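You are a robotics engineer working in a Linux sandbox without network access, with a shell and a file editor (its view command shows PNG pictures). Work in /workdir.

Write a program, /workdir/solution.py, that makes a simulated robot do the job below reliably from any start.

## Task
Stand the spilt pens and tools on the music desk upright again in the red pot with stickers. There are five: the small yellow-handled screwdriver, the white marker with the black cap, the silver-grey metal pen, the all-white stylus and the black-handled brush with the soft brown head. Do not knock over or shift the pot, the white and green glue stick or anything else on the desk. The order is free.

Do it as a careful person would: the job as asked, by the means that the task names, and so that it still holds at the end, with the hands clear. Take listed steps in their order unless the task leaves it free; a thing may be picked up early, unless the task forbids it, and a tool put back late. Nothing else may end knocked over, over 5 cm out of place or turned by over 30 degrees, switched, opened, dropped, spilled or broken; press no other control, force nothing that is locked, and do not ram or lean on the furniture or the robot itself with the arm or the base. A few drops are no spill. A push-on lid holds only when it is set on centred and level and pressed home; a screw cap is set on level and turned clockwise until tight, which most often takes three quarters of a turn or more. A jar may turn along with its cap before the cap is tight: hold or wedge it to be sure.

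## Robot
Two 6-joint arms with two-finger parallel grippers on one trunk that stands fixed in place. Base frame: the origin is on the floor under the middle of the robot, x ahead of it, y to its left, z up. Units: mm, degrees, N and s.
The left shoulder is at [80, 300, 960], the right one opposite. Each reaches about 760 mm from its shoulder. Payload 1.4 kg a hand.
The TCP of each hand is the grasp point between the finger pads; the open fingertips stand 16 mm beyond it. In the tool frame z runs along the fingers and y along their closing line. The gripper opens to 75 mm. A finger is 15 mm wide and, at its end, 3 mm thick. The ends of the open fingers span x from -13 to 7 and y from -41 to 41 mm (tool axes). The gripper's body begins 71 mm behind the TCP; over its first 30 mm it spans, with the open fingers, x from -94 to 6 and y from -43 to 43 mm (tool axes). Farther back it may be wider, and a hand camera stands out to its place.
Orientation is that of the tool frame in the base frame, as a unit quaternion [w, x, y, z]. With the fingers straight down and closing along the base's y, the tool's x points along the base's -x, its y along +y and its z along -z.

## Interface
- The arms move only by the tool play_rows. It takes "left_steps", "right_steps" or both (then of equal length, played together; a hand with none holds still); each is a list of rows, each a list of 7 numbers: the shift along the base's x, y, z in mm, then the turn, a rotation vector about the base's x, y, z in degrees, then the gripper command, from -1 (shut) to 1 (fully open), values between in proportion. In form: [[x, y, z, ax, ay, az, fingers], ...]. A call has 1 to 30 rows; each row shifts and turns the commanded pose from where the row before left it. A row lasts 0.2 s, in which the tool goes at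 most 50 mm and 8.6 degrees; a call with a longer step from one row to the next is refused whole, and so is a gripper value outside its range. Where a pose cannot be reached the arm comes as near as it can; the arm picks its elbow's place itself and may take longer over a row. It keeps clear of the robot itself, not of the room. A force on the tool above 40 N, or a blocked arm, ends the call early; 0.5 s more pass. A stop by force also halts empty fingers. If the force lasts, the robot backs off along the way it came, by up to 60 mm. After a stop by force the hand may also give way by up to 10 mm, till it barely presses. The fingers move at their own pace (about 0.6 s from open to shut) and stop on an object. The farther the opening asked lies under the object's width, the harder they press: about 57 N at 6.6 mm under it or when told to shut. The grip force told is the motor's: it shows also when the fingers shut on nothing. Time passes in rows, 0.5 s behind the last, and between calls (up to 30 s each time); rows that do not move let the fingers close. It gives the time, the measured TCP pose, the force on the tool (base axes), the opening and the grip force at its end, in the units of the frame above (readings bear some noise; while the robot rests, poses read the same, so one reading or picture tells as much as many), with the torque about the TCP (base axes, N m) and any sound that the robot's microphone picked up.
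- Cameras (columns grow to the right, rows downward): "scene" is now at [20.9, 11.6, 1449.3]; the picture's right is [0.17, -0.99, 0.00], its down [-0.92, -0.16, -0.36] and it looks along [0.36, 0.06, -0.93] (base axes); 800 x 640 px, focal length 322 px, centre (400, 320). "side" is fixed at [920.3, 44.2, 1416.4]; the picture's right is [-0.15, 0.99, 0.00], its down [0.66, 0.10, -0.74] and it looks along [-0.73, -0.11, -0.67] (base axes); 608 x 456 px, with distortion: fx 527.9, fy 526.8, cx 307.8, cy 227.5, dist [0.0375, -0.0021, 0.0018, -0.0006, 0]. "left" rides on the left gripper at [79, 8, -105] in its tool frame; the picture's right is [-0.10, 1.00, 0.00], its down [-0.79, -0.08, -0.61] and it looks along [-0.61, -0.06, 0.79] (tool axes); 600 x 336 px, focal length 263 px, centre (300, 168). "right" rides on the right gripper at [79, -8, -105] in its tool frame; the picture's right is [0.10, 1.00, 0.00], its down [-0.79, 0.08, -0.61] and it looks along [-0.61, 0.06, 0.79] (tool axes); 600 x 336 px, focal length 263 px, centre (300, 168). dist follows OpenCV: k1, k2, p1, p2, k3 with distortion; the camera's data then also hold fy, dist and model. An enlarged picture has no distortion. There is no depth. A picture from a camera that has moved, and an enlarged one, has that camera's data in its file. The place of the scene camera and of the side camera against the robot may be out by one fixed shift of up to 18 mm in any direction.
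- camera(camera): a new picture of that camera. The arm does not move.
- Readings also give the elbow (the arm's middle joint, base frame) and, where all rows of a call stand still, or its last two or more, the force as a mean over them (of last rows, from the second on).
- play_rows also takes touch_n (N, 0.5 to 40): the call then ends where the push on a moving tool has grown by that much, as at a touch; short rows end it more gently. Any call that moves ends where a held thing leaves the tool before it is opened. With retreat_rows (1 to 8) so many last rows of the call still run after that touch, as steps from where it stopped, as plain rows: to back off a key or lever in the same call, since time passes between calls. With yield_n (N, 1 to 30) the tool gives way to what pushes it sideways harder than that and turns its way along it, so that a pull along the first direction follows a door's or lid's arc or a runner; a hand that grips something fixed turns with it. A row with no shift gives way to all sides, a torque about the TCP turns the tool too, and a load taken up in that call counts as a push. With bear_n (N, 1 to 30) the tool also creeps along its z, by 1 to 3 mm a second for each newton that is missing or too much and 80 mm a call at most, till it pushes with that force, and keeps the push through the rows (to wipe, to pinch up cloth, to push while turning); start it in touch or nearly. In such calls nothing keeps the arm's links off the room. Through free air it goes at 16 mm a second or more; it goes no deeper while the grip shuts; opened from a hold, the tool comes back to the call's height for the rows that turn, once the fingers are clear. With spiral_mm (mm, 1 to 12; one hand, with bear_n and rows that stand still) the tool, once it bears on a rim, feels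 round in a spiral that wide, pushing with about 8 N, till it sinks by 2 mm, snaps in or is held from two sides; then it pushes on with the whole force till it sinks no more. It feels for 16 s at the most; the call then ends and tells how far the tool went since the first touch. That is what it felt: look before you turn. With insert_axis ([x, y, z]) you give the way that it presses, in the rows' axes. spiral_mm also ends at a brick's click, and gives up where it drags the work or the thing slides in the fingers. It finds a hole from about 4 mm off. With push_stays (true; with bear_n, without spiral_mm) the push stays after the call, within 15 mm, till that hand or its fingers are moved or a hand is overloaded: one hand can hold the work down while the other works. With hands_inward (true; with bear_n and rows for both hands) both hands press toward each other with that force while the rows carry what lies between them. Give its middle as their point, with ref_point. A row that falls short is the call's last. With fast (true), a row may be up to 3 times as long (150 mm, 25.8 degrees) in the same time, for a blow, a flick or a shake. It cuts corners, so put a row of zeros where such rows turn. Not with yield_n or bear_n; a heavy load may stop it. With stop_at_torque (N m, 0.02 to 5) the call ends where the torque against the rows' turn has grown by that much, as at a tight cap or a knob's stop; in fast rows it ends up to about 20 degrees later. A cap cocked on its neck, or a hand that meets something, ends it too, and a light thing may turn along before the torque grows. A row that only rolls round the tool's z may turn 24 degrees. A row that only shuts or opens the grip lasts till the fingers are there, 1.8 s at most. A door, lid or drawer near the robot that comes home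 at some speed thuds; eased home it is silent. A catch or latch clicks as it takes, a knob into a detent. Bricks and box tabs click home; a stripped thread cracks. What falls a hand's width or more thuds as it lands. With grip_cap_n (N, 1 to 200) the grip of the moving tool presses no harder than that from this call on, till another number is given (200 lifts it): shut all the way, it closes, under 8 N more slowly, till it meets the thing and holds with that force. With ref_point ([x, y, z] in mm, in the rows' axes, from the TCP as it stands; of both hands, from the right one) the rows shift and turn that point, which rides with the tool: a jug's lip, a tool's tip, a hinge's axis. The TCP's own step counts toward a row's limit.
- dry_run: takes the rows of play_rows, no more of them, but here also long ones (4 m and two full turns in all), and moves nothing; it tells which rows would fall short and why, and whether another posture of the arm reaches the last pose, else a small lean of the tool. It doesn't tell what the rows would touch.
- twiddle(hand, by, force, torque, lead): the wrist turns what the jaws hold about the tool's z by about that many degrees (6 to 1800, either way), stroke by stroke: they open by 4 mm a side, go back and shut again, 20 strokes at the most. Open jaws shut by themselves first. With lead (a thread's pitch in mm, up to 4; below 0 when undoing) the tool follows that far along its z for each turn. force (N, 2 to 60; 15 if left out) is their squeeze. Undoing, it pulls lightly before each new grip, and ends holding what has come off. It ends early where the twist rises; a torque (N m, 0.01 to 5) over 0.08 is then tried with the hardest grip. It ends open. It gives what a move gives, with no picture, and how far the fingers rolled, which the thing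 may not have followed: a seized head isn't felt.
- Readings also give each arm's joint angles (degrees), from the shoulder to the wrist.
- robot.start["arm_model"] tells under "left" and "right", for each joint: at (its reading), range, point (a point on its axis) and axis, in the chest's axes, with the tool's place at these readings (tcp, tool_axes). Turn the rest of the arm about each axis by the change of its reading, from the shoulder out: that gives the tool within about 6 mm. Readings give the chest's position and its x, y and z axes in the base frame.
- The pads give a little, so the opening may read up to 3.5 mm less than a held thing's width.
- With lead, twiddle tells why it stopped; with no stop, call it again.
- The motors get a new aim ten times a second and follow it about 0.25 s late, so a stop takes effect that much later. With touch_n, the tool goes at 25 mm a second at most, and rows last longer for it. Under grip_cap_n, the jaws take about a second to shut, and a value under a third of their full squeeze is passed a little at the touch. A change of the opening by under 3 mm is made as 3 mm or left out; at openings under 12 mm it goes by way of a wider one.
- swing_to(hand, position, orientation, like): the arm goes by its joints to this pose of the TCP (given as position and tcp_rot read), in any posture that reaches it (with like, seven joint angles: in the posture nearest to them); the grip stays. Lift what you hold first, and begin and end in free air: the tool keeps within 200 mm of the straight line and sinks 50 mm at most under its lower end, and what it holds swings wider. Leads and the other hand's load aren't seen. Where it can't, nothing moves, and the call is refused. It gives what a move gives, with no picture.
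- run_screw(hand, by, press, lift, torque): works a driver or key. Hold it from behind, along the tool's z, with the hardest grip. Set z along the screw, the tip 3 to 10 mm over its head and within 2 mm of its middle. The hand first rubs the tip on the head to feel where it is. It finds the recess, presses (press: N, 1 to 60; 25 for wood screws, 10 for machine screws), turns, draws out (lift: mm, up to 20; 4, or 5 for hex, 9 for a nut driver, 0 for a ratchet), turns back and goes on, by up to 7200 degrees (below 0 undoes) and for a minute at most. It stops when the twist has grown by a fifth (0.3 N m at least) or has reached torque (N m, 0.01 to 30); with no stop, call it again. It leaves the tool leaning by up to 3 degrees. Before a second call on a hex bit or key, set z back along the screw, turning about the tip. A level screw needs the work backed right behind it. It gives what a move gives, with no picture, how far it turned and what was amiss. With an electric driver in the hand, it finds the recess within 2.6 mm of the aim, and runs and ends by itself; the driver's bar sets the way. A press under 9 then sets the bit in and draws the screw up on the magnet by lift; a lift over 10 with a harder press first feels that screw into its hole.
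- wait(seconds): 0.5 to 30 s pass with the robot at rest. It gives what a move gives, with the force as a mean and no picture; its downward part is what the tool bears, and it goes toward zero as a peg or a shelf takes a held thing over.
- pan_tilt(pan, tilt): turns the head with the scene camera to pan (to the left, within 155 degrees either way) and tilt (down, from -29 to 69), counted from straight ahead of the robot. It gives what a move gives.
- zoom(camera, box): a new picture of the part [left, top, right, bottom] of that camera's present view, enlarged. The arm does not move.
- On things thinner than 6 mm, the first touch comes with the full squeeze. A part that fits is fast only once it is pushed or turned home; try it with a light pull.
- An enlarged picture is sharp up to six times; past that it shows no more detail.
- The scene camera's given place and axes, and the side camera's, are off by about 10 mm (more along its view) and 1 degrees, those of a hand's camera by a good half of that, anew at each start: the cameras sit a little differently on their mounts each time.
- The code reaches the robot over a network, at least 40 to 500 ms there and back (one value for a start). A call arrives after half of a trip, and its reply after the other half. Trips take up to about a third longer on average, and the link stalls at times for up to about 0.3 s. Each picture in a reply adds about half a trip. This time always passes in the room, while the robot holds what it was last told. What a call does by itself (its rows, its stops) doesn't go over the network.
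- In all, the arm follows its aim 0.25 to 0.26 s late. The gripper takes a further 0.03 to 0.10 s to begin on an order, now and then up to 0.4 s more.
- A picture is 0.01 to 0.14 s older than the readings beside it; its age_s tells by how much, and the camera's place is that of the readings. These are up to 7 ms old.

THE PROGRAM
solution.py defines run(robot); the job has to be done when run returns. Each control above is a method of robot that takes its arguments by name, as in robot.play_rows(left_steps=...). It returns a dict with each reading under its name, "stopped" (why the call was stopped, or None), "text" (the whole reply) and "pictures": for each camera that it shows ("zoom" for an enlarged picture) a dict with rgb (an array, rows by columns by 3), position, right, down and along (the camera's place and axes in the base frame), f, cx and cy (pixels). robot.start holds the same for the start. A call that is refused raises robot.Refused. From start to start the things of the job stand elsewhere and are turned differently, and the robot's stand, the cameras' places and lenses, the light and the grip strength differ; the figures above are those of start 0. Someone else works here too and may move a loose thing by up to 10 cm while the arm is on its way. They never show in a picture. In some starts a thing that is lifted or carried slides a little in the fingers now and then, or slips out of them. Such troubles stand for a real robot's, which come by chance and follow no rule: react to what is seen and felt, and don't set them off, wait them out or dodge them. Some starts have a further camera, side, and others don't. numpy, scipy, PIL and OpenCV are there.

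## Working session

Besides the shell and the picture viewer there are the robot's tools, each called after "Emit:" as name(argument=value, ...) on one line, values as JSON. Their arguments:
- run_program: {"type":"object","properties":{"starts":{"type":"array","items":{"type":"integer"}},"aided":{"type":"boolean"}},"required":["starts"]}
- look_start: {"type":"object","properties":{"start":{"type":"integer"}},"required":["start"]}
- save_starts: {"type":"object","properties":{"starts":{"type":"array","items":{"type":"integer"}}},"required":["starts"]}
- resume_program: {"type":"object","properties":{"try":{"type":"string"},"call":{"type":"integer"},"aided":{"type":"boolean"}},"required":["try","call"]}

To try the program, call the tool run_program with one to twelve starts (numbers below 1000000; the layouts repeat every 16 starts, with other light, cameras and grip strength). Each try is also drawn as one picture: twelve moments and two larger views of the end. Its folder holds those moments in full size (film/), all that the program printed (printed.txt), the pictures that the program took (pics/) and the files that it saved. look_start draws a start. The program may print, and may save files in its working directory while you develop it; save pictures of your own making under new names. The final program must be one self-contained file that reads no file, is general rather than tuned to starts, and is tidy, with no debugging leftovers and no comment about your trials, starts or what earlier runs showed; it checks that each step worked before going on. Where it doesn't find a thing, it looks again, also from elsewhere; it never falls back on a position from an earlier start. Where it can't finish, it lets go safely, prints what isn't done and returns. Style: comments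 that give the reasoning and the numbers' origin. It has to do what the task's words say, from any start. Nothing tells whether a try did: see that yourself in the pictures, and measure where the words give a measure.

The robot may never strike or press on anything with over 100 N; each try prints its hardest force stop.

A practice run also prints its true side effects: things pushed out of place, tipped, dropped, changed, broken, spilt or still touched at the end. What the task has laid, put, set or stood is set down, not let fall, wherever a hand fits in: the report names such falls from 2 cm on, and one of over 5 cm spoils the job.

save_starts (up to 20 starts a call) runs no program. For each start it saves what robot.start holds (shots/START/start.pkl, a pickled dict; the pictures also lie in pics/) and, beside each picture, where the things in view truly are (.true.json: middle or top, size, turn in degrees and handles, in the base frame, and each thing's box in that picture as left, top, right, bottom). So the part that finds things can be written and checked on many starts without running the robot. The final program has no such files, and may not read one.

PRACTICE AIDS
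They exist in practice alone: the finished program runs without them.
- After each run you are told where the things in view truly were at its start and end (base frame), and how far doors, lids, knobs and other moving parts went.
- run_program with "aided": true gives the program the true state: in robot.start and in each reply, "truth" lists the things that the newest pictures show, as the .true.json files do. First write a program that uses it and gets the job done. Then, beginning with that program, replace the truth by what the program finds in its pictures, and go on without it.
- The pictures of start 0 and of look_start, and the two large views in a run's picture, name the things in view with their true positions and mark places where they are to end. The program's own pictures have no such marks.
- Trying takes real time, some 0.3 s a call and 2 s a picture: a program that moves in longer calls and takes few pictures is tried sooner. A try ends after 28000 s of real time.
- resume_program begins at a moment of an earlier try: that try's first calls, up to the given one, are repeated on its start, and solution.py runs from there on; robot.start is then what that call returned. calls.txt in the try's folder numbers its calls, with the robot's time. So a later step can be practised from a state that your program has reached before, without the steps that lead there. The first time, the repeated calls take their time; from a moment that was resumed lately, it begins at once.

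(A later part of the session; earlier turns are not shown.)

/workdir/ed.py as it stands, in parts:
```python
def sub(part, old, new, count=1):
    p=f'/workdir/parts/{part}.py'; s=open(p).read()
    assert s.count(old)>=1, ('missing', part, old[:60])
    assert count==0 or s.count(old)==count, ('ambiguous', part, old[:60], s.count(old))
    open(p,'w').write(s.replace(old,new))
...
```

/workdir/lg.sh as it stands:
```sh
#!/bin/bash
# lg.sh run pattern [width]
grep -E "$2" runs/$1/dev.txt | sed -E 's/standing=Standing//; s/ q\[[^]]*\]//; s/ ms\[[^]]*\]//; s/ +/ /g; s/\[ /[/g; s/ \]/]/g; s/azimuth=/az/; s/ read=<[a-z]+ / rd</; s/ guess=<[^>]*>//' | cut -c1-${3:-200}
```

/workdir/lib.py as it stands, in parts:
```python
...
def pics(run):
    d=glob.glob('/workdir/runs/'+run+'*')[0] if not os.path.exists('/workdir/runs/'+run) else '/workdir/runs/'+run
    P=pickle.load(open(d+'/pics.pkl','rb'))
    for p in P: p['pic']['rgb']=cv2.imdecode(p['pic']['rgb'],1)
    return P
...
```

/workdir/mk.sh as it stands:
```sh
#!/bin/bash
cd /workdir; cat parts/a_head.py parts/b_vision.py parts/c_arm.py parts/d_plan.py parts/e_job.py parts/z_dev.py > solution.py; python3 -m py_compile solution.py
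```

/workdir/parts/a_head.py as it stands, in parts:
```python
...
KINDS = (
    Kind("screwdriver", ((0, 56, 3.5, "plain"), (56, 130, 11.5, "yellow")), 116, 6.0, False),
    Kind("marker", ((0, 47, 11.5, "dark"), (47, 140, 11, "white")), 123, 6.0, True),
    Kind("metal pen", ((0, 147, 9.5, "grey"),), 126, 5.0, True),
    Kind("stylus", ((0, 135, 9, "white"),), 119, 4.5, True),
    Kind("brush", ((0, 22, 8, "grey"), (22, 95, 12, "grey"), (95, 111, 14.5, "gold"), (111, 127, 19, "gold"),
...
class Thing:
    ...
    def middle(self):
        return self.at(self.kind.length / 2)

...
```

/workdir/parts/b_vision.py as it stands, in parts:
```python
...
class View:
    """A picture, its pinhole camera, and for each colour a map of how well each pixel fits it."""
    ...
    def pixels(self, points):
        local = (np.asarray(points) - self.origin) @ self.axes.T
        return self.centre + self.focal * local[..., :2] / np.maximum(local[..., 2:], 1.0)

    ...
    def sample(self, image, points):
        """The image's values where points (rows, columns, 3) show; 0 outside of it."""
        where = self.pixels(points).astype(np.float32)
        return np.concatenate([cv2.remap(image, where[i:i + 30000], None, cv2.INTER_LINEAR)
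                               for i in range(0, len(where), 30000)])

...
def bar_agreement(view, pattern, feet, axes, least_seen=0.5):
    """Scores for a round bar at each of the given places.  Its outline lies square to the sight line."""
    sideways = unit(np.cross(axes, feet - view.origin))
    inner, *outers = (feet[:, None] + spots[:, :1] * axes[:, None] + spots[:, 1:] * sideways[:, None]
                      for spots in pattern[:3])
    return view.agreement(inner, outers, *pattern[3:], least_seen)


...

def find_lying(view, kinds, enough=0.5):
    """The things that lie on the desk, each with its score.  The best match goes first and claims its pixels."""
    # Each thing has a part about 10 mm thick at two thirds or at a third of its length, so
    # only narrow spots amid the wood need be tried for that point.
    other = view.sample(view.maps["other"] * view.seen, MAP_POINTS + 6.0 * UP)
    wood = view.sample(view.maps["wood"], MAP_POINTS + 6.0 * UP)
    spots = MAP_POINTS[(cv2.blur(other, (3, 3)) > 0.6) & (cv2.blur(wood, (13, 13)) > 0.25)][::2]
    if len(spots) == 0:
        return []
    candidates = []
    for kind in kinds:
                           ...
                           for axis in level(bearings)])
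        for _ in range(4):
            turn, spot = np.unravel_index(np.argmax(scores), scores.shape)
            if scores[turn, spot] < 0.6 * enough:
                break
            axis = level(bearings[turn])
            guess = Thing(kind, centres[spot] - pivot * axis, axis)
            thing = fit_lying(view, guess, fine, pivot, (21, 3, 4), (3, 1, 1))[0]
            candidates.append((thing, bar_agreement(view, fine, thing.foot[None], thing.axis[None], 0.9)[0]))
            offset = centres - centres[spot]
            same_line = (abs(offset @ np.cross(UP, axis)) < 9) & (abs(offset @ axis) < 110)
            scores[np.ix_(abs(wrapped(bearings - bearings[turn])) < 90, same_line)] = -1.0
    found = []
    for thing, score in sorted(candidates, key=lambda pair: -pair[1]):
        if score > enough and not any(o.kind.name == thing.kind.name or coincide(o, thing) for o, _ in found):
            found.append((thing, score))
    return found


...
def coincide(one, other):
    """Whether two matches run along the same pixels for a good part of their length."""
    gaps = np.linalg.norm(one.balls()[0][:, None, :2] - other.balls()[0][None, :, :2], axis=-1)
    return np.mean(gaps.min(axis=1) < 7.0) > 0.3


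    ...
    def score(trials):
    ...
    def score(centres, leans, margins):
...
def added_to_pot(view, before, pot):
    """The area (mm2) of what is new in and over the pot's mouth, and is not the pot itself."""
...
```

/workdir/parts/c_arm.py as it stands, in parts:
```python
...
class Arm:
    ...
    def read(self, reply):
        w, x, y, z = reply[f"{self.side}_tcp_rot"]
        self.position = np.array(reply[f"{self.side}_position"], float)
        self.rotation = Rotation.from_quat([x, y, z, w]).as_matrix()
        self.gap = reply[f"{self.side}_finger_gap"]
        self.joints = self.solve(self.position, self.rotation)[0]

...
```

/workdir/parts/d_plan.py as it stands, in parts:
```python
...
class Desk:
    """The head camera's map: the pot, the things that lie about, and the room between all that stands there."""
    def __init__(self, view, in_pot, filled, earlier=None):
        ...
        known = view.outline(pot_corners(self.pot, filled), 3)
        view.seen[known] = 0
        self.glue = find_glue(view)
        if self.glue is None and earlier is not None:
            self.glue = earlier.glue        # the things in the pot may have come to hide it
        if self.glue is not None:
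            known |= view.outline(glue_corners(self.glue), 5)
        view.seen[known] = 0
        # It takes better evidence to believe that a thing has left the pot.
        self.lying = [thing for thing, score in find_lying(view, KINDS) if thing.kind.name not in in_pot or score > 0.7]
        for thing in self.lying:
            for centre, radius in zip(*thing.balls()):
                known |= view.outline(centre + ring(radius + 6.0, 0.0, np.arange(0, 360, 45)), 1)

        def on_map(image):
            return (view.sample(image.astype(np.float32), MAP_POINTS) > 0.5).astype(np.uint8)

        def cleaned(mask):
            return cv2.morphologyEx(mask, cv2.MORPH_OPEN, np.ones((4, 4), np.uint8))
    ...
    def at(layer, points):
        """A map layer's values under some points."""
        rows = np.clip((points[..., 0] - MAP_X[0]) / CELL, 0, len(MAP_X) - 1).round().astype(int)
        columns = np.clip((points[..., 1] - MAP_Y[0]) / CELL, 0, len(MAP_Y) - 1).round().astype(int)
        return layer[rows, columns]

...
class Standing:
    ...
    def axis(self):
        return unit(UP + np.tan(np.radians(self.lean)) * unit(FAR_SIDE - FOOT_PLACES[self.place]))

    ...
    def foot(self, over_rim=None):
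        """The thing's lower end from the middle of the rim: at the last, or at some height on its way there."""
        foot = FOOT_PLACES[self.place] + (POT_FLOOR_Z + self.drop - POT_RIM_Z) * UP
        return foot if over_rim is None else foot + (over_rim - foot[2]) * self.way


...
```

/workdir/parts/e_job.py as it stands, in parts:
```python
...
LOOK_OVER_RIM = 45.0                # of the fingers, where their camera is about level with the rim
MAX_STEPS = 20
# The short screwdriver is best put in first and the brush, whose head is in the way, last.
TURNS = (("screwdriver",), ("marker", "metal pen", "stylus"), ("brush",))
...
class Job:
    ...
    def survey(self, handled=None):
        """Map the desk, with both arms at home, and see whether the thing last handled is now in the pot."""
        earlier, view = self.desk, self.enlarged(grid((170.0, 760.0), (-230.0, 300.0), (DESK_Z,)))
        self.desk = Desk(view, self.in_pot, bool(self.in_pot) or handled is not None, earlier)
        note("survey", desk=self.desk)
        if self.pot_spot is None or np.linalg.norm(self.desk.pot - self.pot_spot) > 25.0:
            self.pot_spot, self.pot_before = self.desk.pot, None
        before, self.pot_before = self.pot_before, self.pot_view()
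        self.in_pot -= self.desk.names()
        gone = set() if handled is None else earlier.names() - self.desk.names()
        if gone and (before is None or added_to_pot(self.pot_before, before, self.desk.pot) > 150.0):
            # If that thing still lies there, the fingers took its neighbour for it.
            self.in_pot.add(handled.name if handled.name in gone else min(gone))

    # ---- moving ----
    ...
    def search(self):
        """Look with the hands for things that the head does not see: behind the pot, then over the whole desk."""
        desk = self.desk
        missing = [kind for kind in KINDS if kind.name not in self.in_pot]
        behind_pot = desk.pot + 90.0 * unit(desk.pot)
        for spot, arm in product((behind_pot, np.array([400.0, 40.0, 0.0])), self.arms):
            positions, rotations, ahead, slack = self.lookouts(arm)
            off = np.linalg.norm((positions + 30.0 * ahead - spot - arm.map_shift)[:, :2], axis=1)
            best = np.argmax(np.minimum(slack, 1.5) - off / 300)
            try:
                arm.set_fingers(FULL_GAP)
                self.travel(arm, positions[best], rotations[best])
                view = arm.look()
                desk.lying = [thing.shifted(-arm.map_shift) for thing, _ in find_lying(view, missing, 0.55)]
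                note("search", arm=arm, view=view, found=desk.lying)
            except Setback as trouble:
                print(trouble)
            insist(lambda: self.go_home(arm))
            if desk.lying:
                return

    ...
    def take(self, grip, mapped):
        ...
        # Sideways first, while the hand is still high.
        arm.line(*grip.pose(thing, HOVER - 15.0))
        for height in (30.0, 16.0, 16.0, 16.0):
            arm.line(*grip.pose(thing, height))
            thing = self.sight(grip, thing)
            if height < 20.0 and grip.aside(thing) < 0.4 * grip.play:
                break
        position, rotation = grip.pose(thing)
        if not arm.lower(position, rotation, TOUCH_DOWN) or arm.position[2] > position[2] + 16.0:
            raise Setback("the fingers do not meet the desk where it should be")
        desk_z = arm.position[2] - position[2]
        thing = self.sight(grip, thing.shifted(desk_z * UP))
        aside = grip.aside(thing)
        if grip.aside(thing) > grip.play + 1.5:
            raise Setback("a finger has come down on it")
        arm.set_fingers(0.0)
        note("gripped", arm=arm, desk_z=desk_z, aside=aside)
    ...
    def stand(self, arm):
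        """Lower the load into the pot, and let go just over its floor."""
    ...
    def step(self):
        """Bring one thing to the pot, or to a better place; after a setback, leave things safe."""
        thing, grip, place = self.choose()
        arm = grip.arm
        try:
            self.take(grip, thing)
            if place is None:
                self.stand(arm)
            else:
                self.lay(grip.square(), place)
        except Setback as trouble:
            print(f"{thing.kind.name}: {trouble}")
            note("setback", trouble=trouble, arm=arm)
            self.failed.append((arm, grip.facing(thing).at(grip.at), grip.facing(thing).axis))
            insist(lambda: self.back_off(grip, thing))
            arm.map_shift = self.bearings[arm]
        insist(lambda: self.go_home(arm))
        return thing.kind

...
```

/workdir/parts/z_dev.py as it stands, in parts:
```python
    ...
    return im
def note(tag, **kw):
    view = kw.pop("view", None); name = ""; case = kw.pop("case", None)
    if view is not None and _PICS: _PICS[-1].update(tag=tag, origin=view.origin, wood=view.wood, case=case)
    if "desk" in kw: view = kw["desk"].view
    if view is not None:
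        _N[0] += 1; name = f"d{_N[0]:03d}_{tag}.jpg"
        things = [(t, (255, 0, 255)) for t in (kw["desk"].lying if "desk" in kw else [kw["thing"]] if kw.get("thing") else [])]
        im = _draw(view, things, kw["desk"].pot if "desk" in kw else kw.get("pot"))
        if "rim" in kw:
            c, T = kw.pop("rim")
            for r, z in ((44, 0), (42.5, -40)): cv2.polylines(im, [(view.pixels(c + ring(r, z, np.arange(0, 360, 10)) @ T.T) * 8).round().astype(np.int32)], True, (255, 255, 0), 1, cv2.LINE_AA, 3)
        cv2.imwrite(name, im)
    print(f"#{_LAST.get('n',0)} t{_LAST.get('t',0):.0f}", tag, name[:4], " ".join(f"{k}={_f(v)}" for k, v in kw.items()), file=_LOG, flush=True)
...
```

```bash
cd /workdir && sed -n 44,112p parts/d_plan.py; ./lg.sh 017_start15 "survey|choice|setback|added|stray|TRUE|in " 330
```

```text
        def on_map(image):
            return (view.sample(image.astype(np.float32), MAP_POINTS) > 0.5).astype(np.uint8)

        def cleaned(mask):
            return cv2.morphologyEx(mask, cv2.MORPH_OPEN, np.ones((4, 4), np.uint8))

        def distance_to(mask):
            return CELL * cv2.distanceTransform(1 - mask, cv2.DIST_L2, 5)

        wood = cleaned(on_map(view.maps["wood"]))
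        count, labels, stats, _ = cv2.connectedComponentsWithStats(wood, connectivity=4)
        wood = (labels == 1 + np.argmax(stats[1:, cv2.CC_STAT_AREA])).astype(np.uint8)
        self.beyond = self._beyond_edges(wood)
        # Whatever is neither wood, nor known, nor beyond the desk's edge is taken to stand on it.
        self.to_clutter = distance_to(cleaned((1 - wood) & (1 - on_map(known)) & (self.beyond < -4.0)))
        self.to_cover = distance_to(cleaned(1 - wood))

    def names(self):
        return {thing.kind.name for thing in self.lying}

    @staticmethod
    def _beyond_edges(wood):
        """For each cell, how far it lies beyond the desk's free edges, at its front and at its right."""
        hull = cv2.approxPolyDP(cv2.convexHull(np.argwhere(wood).astype(np.int32)), 4.0, True)[:, 0]
        corners = MAP_POINTS[hull[:, 0], hull[:, 1]]
        beyond = np.full(wood.shape, -1000.0, np.float32)
        for one, other in zip(corners, np.roll(corners, 1, axis=0)):
            outward = unit(np.cross(other - one, UP))
            outward *= np.sign(outward @ (one - corners.mean(axis=0)))
            if np.linalg.norm(other - one) > 120.0 and outward @ level(-157.0) > 0.0:
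                beyond = np.maximum(beyond, (MAP_POINTS - one) @ outward)
        return beyond

    @staticmethod
    def at(layer, points):
        """A map layer's values under some points."""
        rows = np.clip((points[..., 0] - MAP_X[0]) / CELL, 0, len(MAP_X) - 1).round().astype(int)
        columns = np.clip((points[..., 1] - MAP_Y[0]) / CELL, 0, len(MAP_Y) - 1).round().astype(int)
        return layer[rows, columns]

    def to_firm(self, points, pot_open=False):
        """Distances to what must not be touched.  With pot_open the pot counts as its wall alone."""
        def column(beside, top):
            above = points[..., 2] - top
            return np.hypot(np.maximum(beside, 0), np.maximum(above, 0)) + np.minimum(np.maximum(beside, above), 0)

        def from_axis(centre):
            return np.hypot(points[..., 0] - centre[0], points[..., 1] - centre[1])

        # The mouse and the keyboards are under 60 mm high; past them, 660 mm out, the shelves rise.
        clutter_top = DESK_Z + 60.0 + 1.5 * np.maximum(from_axis((0, 0)) - 660.0, 0)
        gaps = [column(self.at(self.to_clutter, points), clutter_top), column(points[..., 0] - PLATE_FRONT, PLATE_TOP)]
        if pot_open:
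            # To touch the rim from above does no harm, so it needs only half the margin.
            gaps.append(column(abs(from_axis(self.pot) - POT_RADIUS + 2.0) - 2.0, POT_RIM_Z) + FIRM_MARGIN / 2)
        else:
            gaps.append(column(from_axis(self.pot) - POT_RADIUS, POT_RIM_Z))
            if self.filled:
                gaps.append(column(from_axis(self.pot + FAR_SIDE) - POT_RADIUS + 4.0, FILLED_POT_TOP))
        if self.glue is not None:
            gaps.append(column(from_axis(self.glue) - GLUE_RADIUS - 5.0, DESK_Z + GLUE_HEIGHT))
        return np.min(gaps, axis=0)

    def to_loose(self, points, but):
        """Distances to the things that lie about, but for the kind given."""
        gaps = np.full(points.shape[:-1], 1000.0)
        for thing in self.lying:
            if but is None or thing.kind.name != but.name:
                along = np.clip((points - thing.foot) @ thing.axis, 0, thing.kind.length)
 TRUE POT 453,-104
#3 t1 survey d001 desk=pot[451.7 -110.8] glue[598.9 17.8 0.] marke[312. 109.]b-1(0.98) stylu[289. 30.]b0(0.95) screw[286. -95.]b-0(0.86) brush[388. -11.]b-6(0.86) metal[291. 85.]b180(0.79)
 TRUE POT 424,-77
#9 t22 survey d003 desk=pot[419.9 -81.5] glue[598.9 17.9 0.] marke[312. 109.]b-0(0.98) stylu[289. 30.]b-180(0.95) screw[287. -95.]b0(0.86) metal[291. 85.]b-180(0.78) brush[388. -14.]b-8(0.87)
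#15 t43 survey d005 desk=pot[419.8 -81.5] glue[599. 17.8 0.] marke[312. 109.]b-1(0.98) stylu[289. 30.]b0(0.95) screw[291. -95.]b-0(0.85) metal[291. 85.]b-180(0.78) brush[388. -14.]b-8(0.86)
#16 t43 choice thing=<screw foot[225.5 -94.5 756.] b-0.2 z0.00> grip=<l f1 at60 a10 r0 p9> place=<screw foot[260. -125. 756.] b90.0 z0.00> merit=0.64
#19 t62 stray stray=0.00
 TRUE screw -169,33 t89 f810
#32 t81 stray stray=14.32
#40 t98 survey d010 desk=pot[419.8 -81.5] glue[599. 17.8 0.] screw[247. -48.]b94(1.00) marke[312. 109.]b-0(0.98) stylu[289. 30.]b0(0.95) metal[291. 85.]b-180(0.79) brush[387. -14.]b-8(0.87)
#41 t98 choice thing=<screw foot[251.6 -112.7 756.] b94.0 z0.00> grip=<r f0 at116 a10 r0 p10> place=None merit=1.11
#44 t112 stray stray=0.00
 TRUE screw 0,-5 t13 f909
 TRUE screw 15,4 t13 f905
 TRUE screw -5,2 t12 f793
 TRUE screw -11,0 t12 f760
#79 t159 in d018 arm=r p[412.6 -77.5 875.6] gap10.7 short=5.42 place=0 touched=False
 TRUE screw 1,3 t33 f750
#84 t170 survey d019 desk=pot[420.1 -81.5] glue[598.9 17.9 0.] marke[312. 109.]b-1(0.98) stylu[289. 30.]b0(0.96) metal[291. 85.]b-180(0.79) brush[387. -14.]b-8(0.87)
#85 t170 added d020 added=782.65
#85 t170 choice thing=<stylu foot[221.3 29.8 754.5] b0.2 z0.00> grip=<r f0 at119 a10 r0 p10> place=None merit=1.15
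#88 t186 stray stray=0.00
 TRUE stylu -5,-3 t13 f901
 TRUE stylu 18,7 t13 f896
 TRUE screw 1,0 t33 f750; stylu 3,10 t13 f774
 TRUE stylu -8,9 t13 f759
#123 t235 in d028 arm=r p[418.6 -72.4 886.9] gap7.2 short=5.87 place=1 touched=False
 TRUE stylu 2,11 t32 f751
#128 t246 survey d029 desk=pot[420.2 -81.4] glue[598.9 17.9 0.] marke[312. 109.]b-1(0.98) metal[291. 85.]b-180(0.79) brush[387. -14.]b-8(0.87)
#129 t246 added d030 added=1178.05
#129 t246 choice thing=<marke foot[242.1 109.4 756.] b-0.5 z0.00> grip=<l f0 at123 a10 r0 p6> place=None merit=0.91
#132 t259 stray stray=0.00
 TRUE marke -13,-10 t18 f899
 TRUE marke 22,-1 t19 f904
 TRUE POT 425,-77; screw 7,5 t28 f751; marke 6,0 t18 f779; stylu 1,13 t31 f751
 TRUE screw 8,7 t27 f751; marke 1,0 t18 f757
#169 t310 in d039 arm=l p[439.4 -67.3 889.5] gap9.2 short=5.62 place=2 touched=False
 TRUE screw 0,4 t33 f750; marke 7,-8 t32 f753
#174 t321 survey d040 desk=pot[422.2 -80.7] glue[599. 17.9 0.] metal[291. 84.]b-180(0.76) brush[387. -14.]b-8(0.87)
#175 t321 added d041 added=1983.16
#175 t321 choice thing=<metal foot[364.7 84.3 755.] b-179.9 z0.00> grip=<l f1 at126 a10 r0 p10> place=None merit=1.18
#178 t333 stray stray=0.00
 TRUE pen -24,-1 t13 f900
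 TRUE pen 4,9 t12 f904
 TRUE POT 420,-73; screw 1,4 t33 f750; marke 7,-7 t32 f753; pen -7,18 t12 f780; stylu 1,15 t31 f751
 TRUE POT 420,-72; pen -3,21 t12 f763
#215 t385 in d050 arm=l p[425. -46.5 896.5] gap8.2 short=8.98 place=3 touched=False
 TRUE pen 9,27 t20 f753
#220 t395 survey d051 desk=pot[415.2 -76.6] glue[599. 17.9 0.] metal[327. -5.]b-6(0.69)
#221 t395 added d052 added=2835.27
#221 t395 choice thing=<metal foot[254. 2.9 755.] b-6.4 z0.00> grip=<r f1 at126 a0 r-8 p10> place=None merit=0.64
#224 t410 stray stray=0.00
 TRUE brush 21,-22 t15 f876
 TRUE brush 9,3 t14 f872
 TRUE brush -4,-4 t12 f751; POT 417,-76; screw 0,7 t32 f750; marke 16,0 t24 f753; pen 7,28 t18 f753; stylu 1,17 t30 f751
 TRUE brush 1,-3 t11 f750; POT 413,-81; screw -1,9 t32 f750; marke 16,3 t25 f753; pen 6,29 t17 f754; stylu 1,19 t29 f752
#258 t461 in d060 arm=r p[421.3 -74.8 904.] gap10.7 short=24.18 place=4 touched=True
 TRUE brush -5,-1 t10 f751; POT 412,-81; screw 4,11 t30 f751; pen 4,31 t15 f754; stylu 2,22 t28 f752
#275 t484 in d061 arm=r p[416.3 -75.9 904.7] gap10.7 short=24.10 place=2 touched=True
 TRUE brush -7,5 t8 f751; screw 10,11 t27 f751; marke 20,-1 t22 f753; stylu 5,21 t26 f752
#292 t507 in d062 arm=r p[414.6 -74.2 905.2] gap10.7 short=24.30 place=0 touched=True
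 TRUE brush 2,8 t19 f747; screw 12,11 t26 f752; marke 15,-9 t24 f753; pen 7,30 t14 f754
#297 t518 survey d063 desk=pot[406.7 -88.1] glue[599. 17.8 0.] 
#298 t518 added d064 added=3291.02
```

```bash
cd /workdir && python3 mont.py 017_start15 40 51 -w 900 -n 2
```

```text
(no output)
```

View /workdir/v.png

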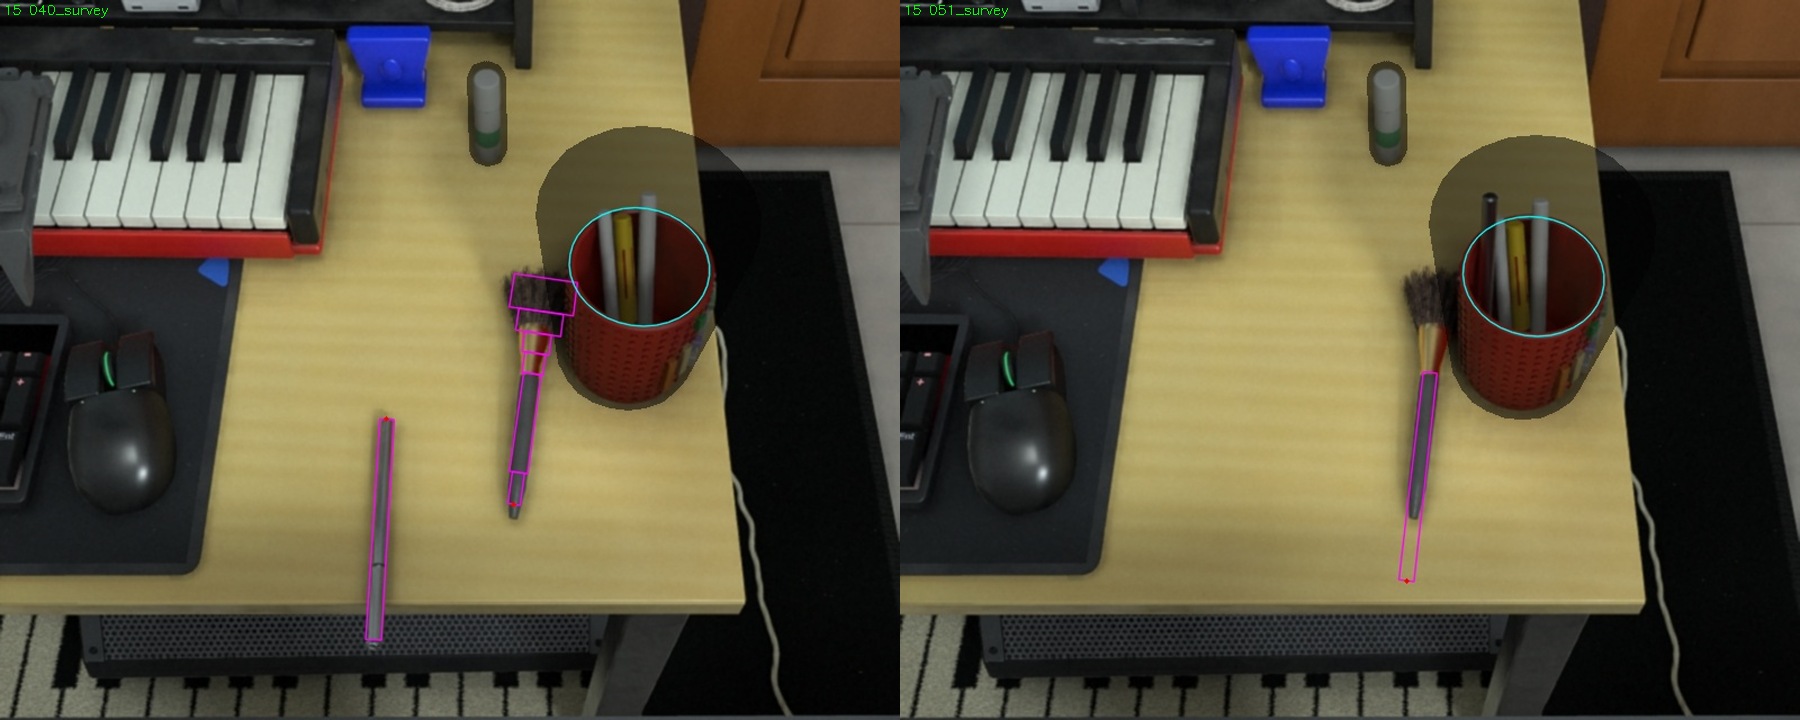

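```bash
cd /workdir && cat lib.py ed.py && cat > t23.py <<'EOF'
exec(open('lib.py').read())
import sys
P=pics(sys.argv[1])
for p in P:
    if p.get('tag')=='survey' or (p['cam']=='scene' and p['n'] in map(int,sys.argv[2:])): print(p['n'], p.get('tag'), p['pic']['rgb'].shape)
EOF
python3 t23.py 017_start15 220
```

```text
import pickle,json,glob,time,sys,os
exec(''.join(open(f'/workdir/parts/{p}.py').read() for p in ('a_head','b_vision','c_arm','d_plan','e_job')))
np.set_printoptions(precision=1,suppress=True,linewidth=170)
def note(*a,**k): pass
def pics(run):
    d=glob.glob('/workdir/runs/'+run+'*')[0] if not os.path.exists('/workdir/runs/'+run) else '/workdir/runs/'+run
    P=pickle.load(open(d+'/pics.pkl','rb'))
    for p in P: p['pic']['rgb']=cv2.imdecode(p['pic']['rgb'],1)
    return P
class RB: pass
def arm_of(p,side,start=0):
    rb=RB(); rb.start=pickle.load(open(f'/workdir/shots/{start}/start.pkl','rb')); a=Arm(rb,side); a.read(p['read']); return a
def sub(part, old, new, count=1):
    p=f'/workdir/parts/{part}.py'; s=open(p).read()
    assert s.count(old)>=1, ('missing', part, old[:60])
    assert count==0 or s.count(old)==count, ('ambiguous', part, old[:60], s.count(old))
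    open(p,'w').write(s.replace(old,new))
def between(part, start, stop, new):
    """replace from the line starting with `start` up to (not including) `stop`"""
    p=f'/workdir/parts/{part}.py'; s=open(p).read()
    assert s.count(start)==1, ('start', start, s.count(start))
    i=s.index(start); j=len(s) if stop is None else s.index(stop,i+len(start))
    open(p,'w').write(s[:i]+new+s[j:])
220 None (640, 800, 3)
```

```bash
cd /workdir && python3 - <<'EOF'
from ed import *
sub('b_vision','''def find_lying(view, kinds, enough=0.5):
    """The things that lie on the desk, each with its score.  The best match goes first and claims its pixels."""
''','''def credit(view, thing, pattern):
    """A match's score, less the share of its axis that shows bare wood; that tells a long pen from a short handle."""
    kind = thing.kind
    along = [s for a, b, d, colour in kind.parts if d > 5 and colour != "gold" for s in np.arange(a + 4.0, b - 3.0, 3.0)]
    bare = view.sample(view.maps["wood"] * view.seen, thing.at(np.array([along]))).mean()
    return bar_agreement(view, pattern, thing.foot[None], thing.axis[None], 0.8)[0] - bare


def find_lying(view, kinds, enough=0.5, unlikely=()):
    """The things that lie on the desk.  The best match goes first and claims its pixels.

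    It takes better evidence to believe in those whose names are given as unlikely.
    """
''')
sub('b_vision','''            candidates.append((thing, bar_agreement(view, fine, thing.foot[None], thing.axis[None], 0.9)[0]))
''','''            candidates.append((thing, credit(view, thing, fine) - 0.2 * (kind.name in unlikely)))
''')
sub('b_vision','''        if score > enough and not any(o.kind.name == thing.kind.name or coincide(o, thing) for o, _ in found):
            found.append((thing, score))
''','''        if score > enough and not any(o.kind.name == thing.kind.name or coincide(o, thing) for o in found):
            found.append(thing)
    note("lying", candidates=candidates)
''')
sub('d_plan','''        # It takes better evidence to believe that a thing has left the pot.
        self.lying = [thing for thing, score in find_lying(view, KINDS) if thing.kind.name not in in_pot or score > 0.7]
''','''        self.lying = find_lying(view, KINDS, unlikely=in_pot)
''')
sub('e_job','''for thing, _ in find_lying(view, missing, 0.55)]''','''for thing in find_lying(view, missing, 0.55)]''')
sub('z_dev','''def note(tag, **kw):
''','''def note(tag, **kw):
    if tag == "lying": kw = dict(c=[f"{t.kind.name[:3]}{t.middle[:2].round()}{s:.2f}" for t, s in sorted(kw["candidates"], key=lambda c: -c[1])[:9]])
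''')
EOF
cat > t23.py <<'EOF'
exec(open('lib.py').read())
import re
C=[]
def note(tag,**k):
    if tag=='lying': C[:]=k['candidates']
for run in sys.argv[1:]:
  for d in sorted(glob.glob('runs/'+run+'*')):
    P={p['n']:p for p in pics(os.path.basename(d))}
    ns=[(int(m.group(1)),m.group(2)) for m in re.finditer(r'#(\d+) t\d+ survey \S+ desk=(.*)',open(d+'/dev.txt').read())]
    first=True
    for n,old in ns[2:]:
        oldnames=re.findall(r'([a-z]{5})\[',old)
        filled=len(oldnames)<5
        v=View(P[n]['pic']); D=Desk(v,set(),filled)
        got=[f"{t.kind.name[:3]}{s:.2f}" for t,s in sorted(C,key=lambda c:-c[1]) if any(t is u for u in D.lying)]
        rej=[f"{t.kind.name[:3]}{s:.2f}" for t,s in sorted(C,key=lambda c:-c[1]) if not any(t is u for u in D.lying)][:3]
        flag='' if sorted(t.kind.name[:5] for t in D.lying)==sorted(oldnames) else ' <<< was '+','.join(oldnames)
        print(os.path.basename(d)[-7:],n,' '.join(got),'|',' '.join(rej),flag,flush=True)
EOF
time python3 t23.py 017
```

```text
start12 15 mar1.00 sty0.95 bru0.89 scr0.85 met0.77 | sty0.95 met0.77 sty0.68 
start12 60 mar1.00 sty0.95 bru0.89 met0.78 | sty0.95 met0.78 sty0.68 
start12 102 mar1.00 bru0.89 met0.79 | met0.79 sty0.68 sty0.68 
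start12 146 bru0.89 met0.80 | met0.80 bru0.50 bru0.44 
start12 192 bru0.89 | bru0.44 met0.40 met0.40 
start12 219 bru0.91 | bru0.57 met0.40 met0.37 
start12 285  | bru0.17 bru0.11 bru0.10 
start13 15 mar0.99 sty0.95 scr0.86 bru0.86 met0.74 | sty0.95 met0.73 sty0.71 
start13 57 mar0.99 sty0.95 bru0.86 met0.75 | sty0.95 met0.75 sty0.71 
start13 100 mar0.99 bru0.86 met0.75 | met0.75 sty0.72 sty0.71 
start13 145 bru0.85 met0.78 | met0.77 bru0.69 mar0.52 
start13 189 bru0.85 | bru0.69 met0.34 met0.32 
start13 265  | bru0.30 bru0.18 bru0.09 
start14 15 mar1.00 sty0.93 scr0.87 met0.85 bru0.73 | sty0.93 met0.85 sty0.68 
start14 43 mar1.00 sty0.93 scr0.89 met0.85 bru0.74 | sty0.93 met0.85 sty0.68 
start14 104 mar1.00 sty0.93 met0.85 bru0.73 | sty0.93 met0.85 sty0.68 
start14 146 mar1.00 met0.84 bru0.73 | met0.84 sty0.68 bru0.52 
start14 188 met0.81 bru0.73 | met0.81 bru0.50 scr0.41 
start14 233 bru0.72 | bru0.50 met0.40 met0.40 
start14 259 bru0.82 | bru0.47 met0.35 met0.32 
start14 302  | bru0.36 bru0.16 bru0.08 
start15 15 mar0.98 sty0.95 scr0.85 bru0.82 met0.78 | sty0.95 met0.78 scr0.73 
start15 40 scr1.00 mar0.98 sty0.95 bru0.83 met0.79 | sty0.95 met0.79 sty0.72 
start15 84 mar0.98 sty0.96 met0.79 bru0.75 | sty0.96 met0.79 sty0.72 
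start15 128 mar0.98 met0.79 bru0.76 | met0.79 sty0.72 sty0.72 
start15 174 met0.76 bru0.74 | met0.75 mar0.45 bru0.45 
start15 220 bru0.66 | bru0.43 met0.42 met0.42  <<< was metal
start15 297  | bru0.35 bru0.13 bru0.10 
start19 15 mar0.98 sty0.91 bru0.90 scr0.87 met0.79 | sty0.91 met0.79 scr0.73 
start19 45 mar0.99 scr0.94 sty0.91 bru0.90 met0.79 | sty0.91 met0.79 mar0.71 
start19 88 mar0.98 sty0.91 bru0.90 met0.79 | sty0.91 met0.79 mar0.71 
start19 109 mar0.98 sty0.90 bru0.82 met0.80 | sty0.89 met0.80 sty0.71 
start19 156 sty0.90 bru0.84 met0.78 | sty0.89 met0.78 mar0.61 
start19 198 sty0.90 bru0.84 | sty0.89 mar0.61 met0.53 
start19 224 sty1.00 bru0.90 | sty1.00 mar0.61 mar0.57 
start19 267 bru0.90 | met0.53 bru0.51 met0.40 
start19 292 bru0.91 | bru0.72 met0.42 met0.35 
start19 336  | bru0.26 bru0.16 bru0.03 
start22 15 mar1.00 sty0.93 scr0.88 bru0.83 met0.80 | sty0.92 met0.80 sty0.68 
start22 57 mar1.00 sty0.92 bru0.84 met0.80 | sty0.92 met0.80 sty0.68 
start22 99 mar1.00 bru0.84 met0.80 | met0.80 sty0.68 sty0.68 
start22 141 bru0.84 met0.79 | met0.79 mar0.42 scr0.41 
start22 184 bru0.84 | met0.35 bru0.30 met0.18 
start22 211 bru0.85 | bru0.50 met0.35 met0.18 
start22 255  | bru0.13 bru0.12 bru0.11 
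real	4m17.962s
user	4m18.083s
sys	0m0.165s
```

```bash
cd /workdir && python3 - <<'EOF'
from ed import *
sub('e_job','''        if gone and (before is None or added_to_pot(self.pot_before, before, self.desk.pot) > 150.0):
            # If that thing still lies there, the fingers took its neighbour for it.
            self.in_pot.add(handled.name if handled.name in gone else min(gone))
''','''        if gone:
            # If that thing still lies there, the fingers took its neighbour for it.
            name = handled.name if handled.name in gone else min(gone)
            self.in_pot.add(name)
            if before is not None and added_to_pot(self.pot_before, before, self.desk.pot) < LEAST_ADDED:
                self.in_pot.remove(name)
''')
sub('e_job','''            if place is None:
                self.stand(arm)
''','''            if place is None:
                self.stand(arm)
                self.in_pot.add(thing.kind.name)        # until the survey says otherwise
''')
sub('e_job','''MAX_STEPS = 20
''','''LEAST_ADDED = 150.0                 # mm2; a pen shows some 700 in the pot's mouth
MAX_STEPS = 20
''')
sub('e_job','''arm.position[2] > position[2] + 16.0''','''arm.position[2] > position[2] + 22.0''')
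EOF
grep -h -o "desk_z=[-0-9.]*" runs/01[67]*/dev.txt | cut -d= -f2 | sort -n | awk '{a[NR]=$1} END{print a[1],a[int(NR*.1)],a[int(NR*.5)],a[int(NR*.9)],a[NR-2],a[NR-1],a[NR],NR}'; grep -h -o "added=[-0-9.]*" runs/01[67]*/dev.txt | cut -d= -f2 | sort -n | head -20 | tr '\n' ' '; ./mk.sh
```

```text
-1.12 1.08 3.83 7.88 11.18 12.76 14.78 81
625.71 716.86 719.96 733.24 733.95 737.00 740.67 743.01 748.89 758.00 770.72 781.45 782.65 828.42 830.20 852.82 901.28 921.54 940.42 1028.05 
```

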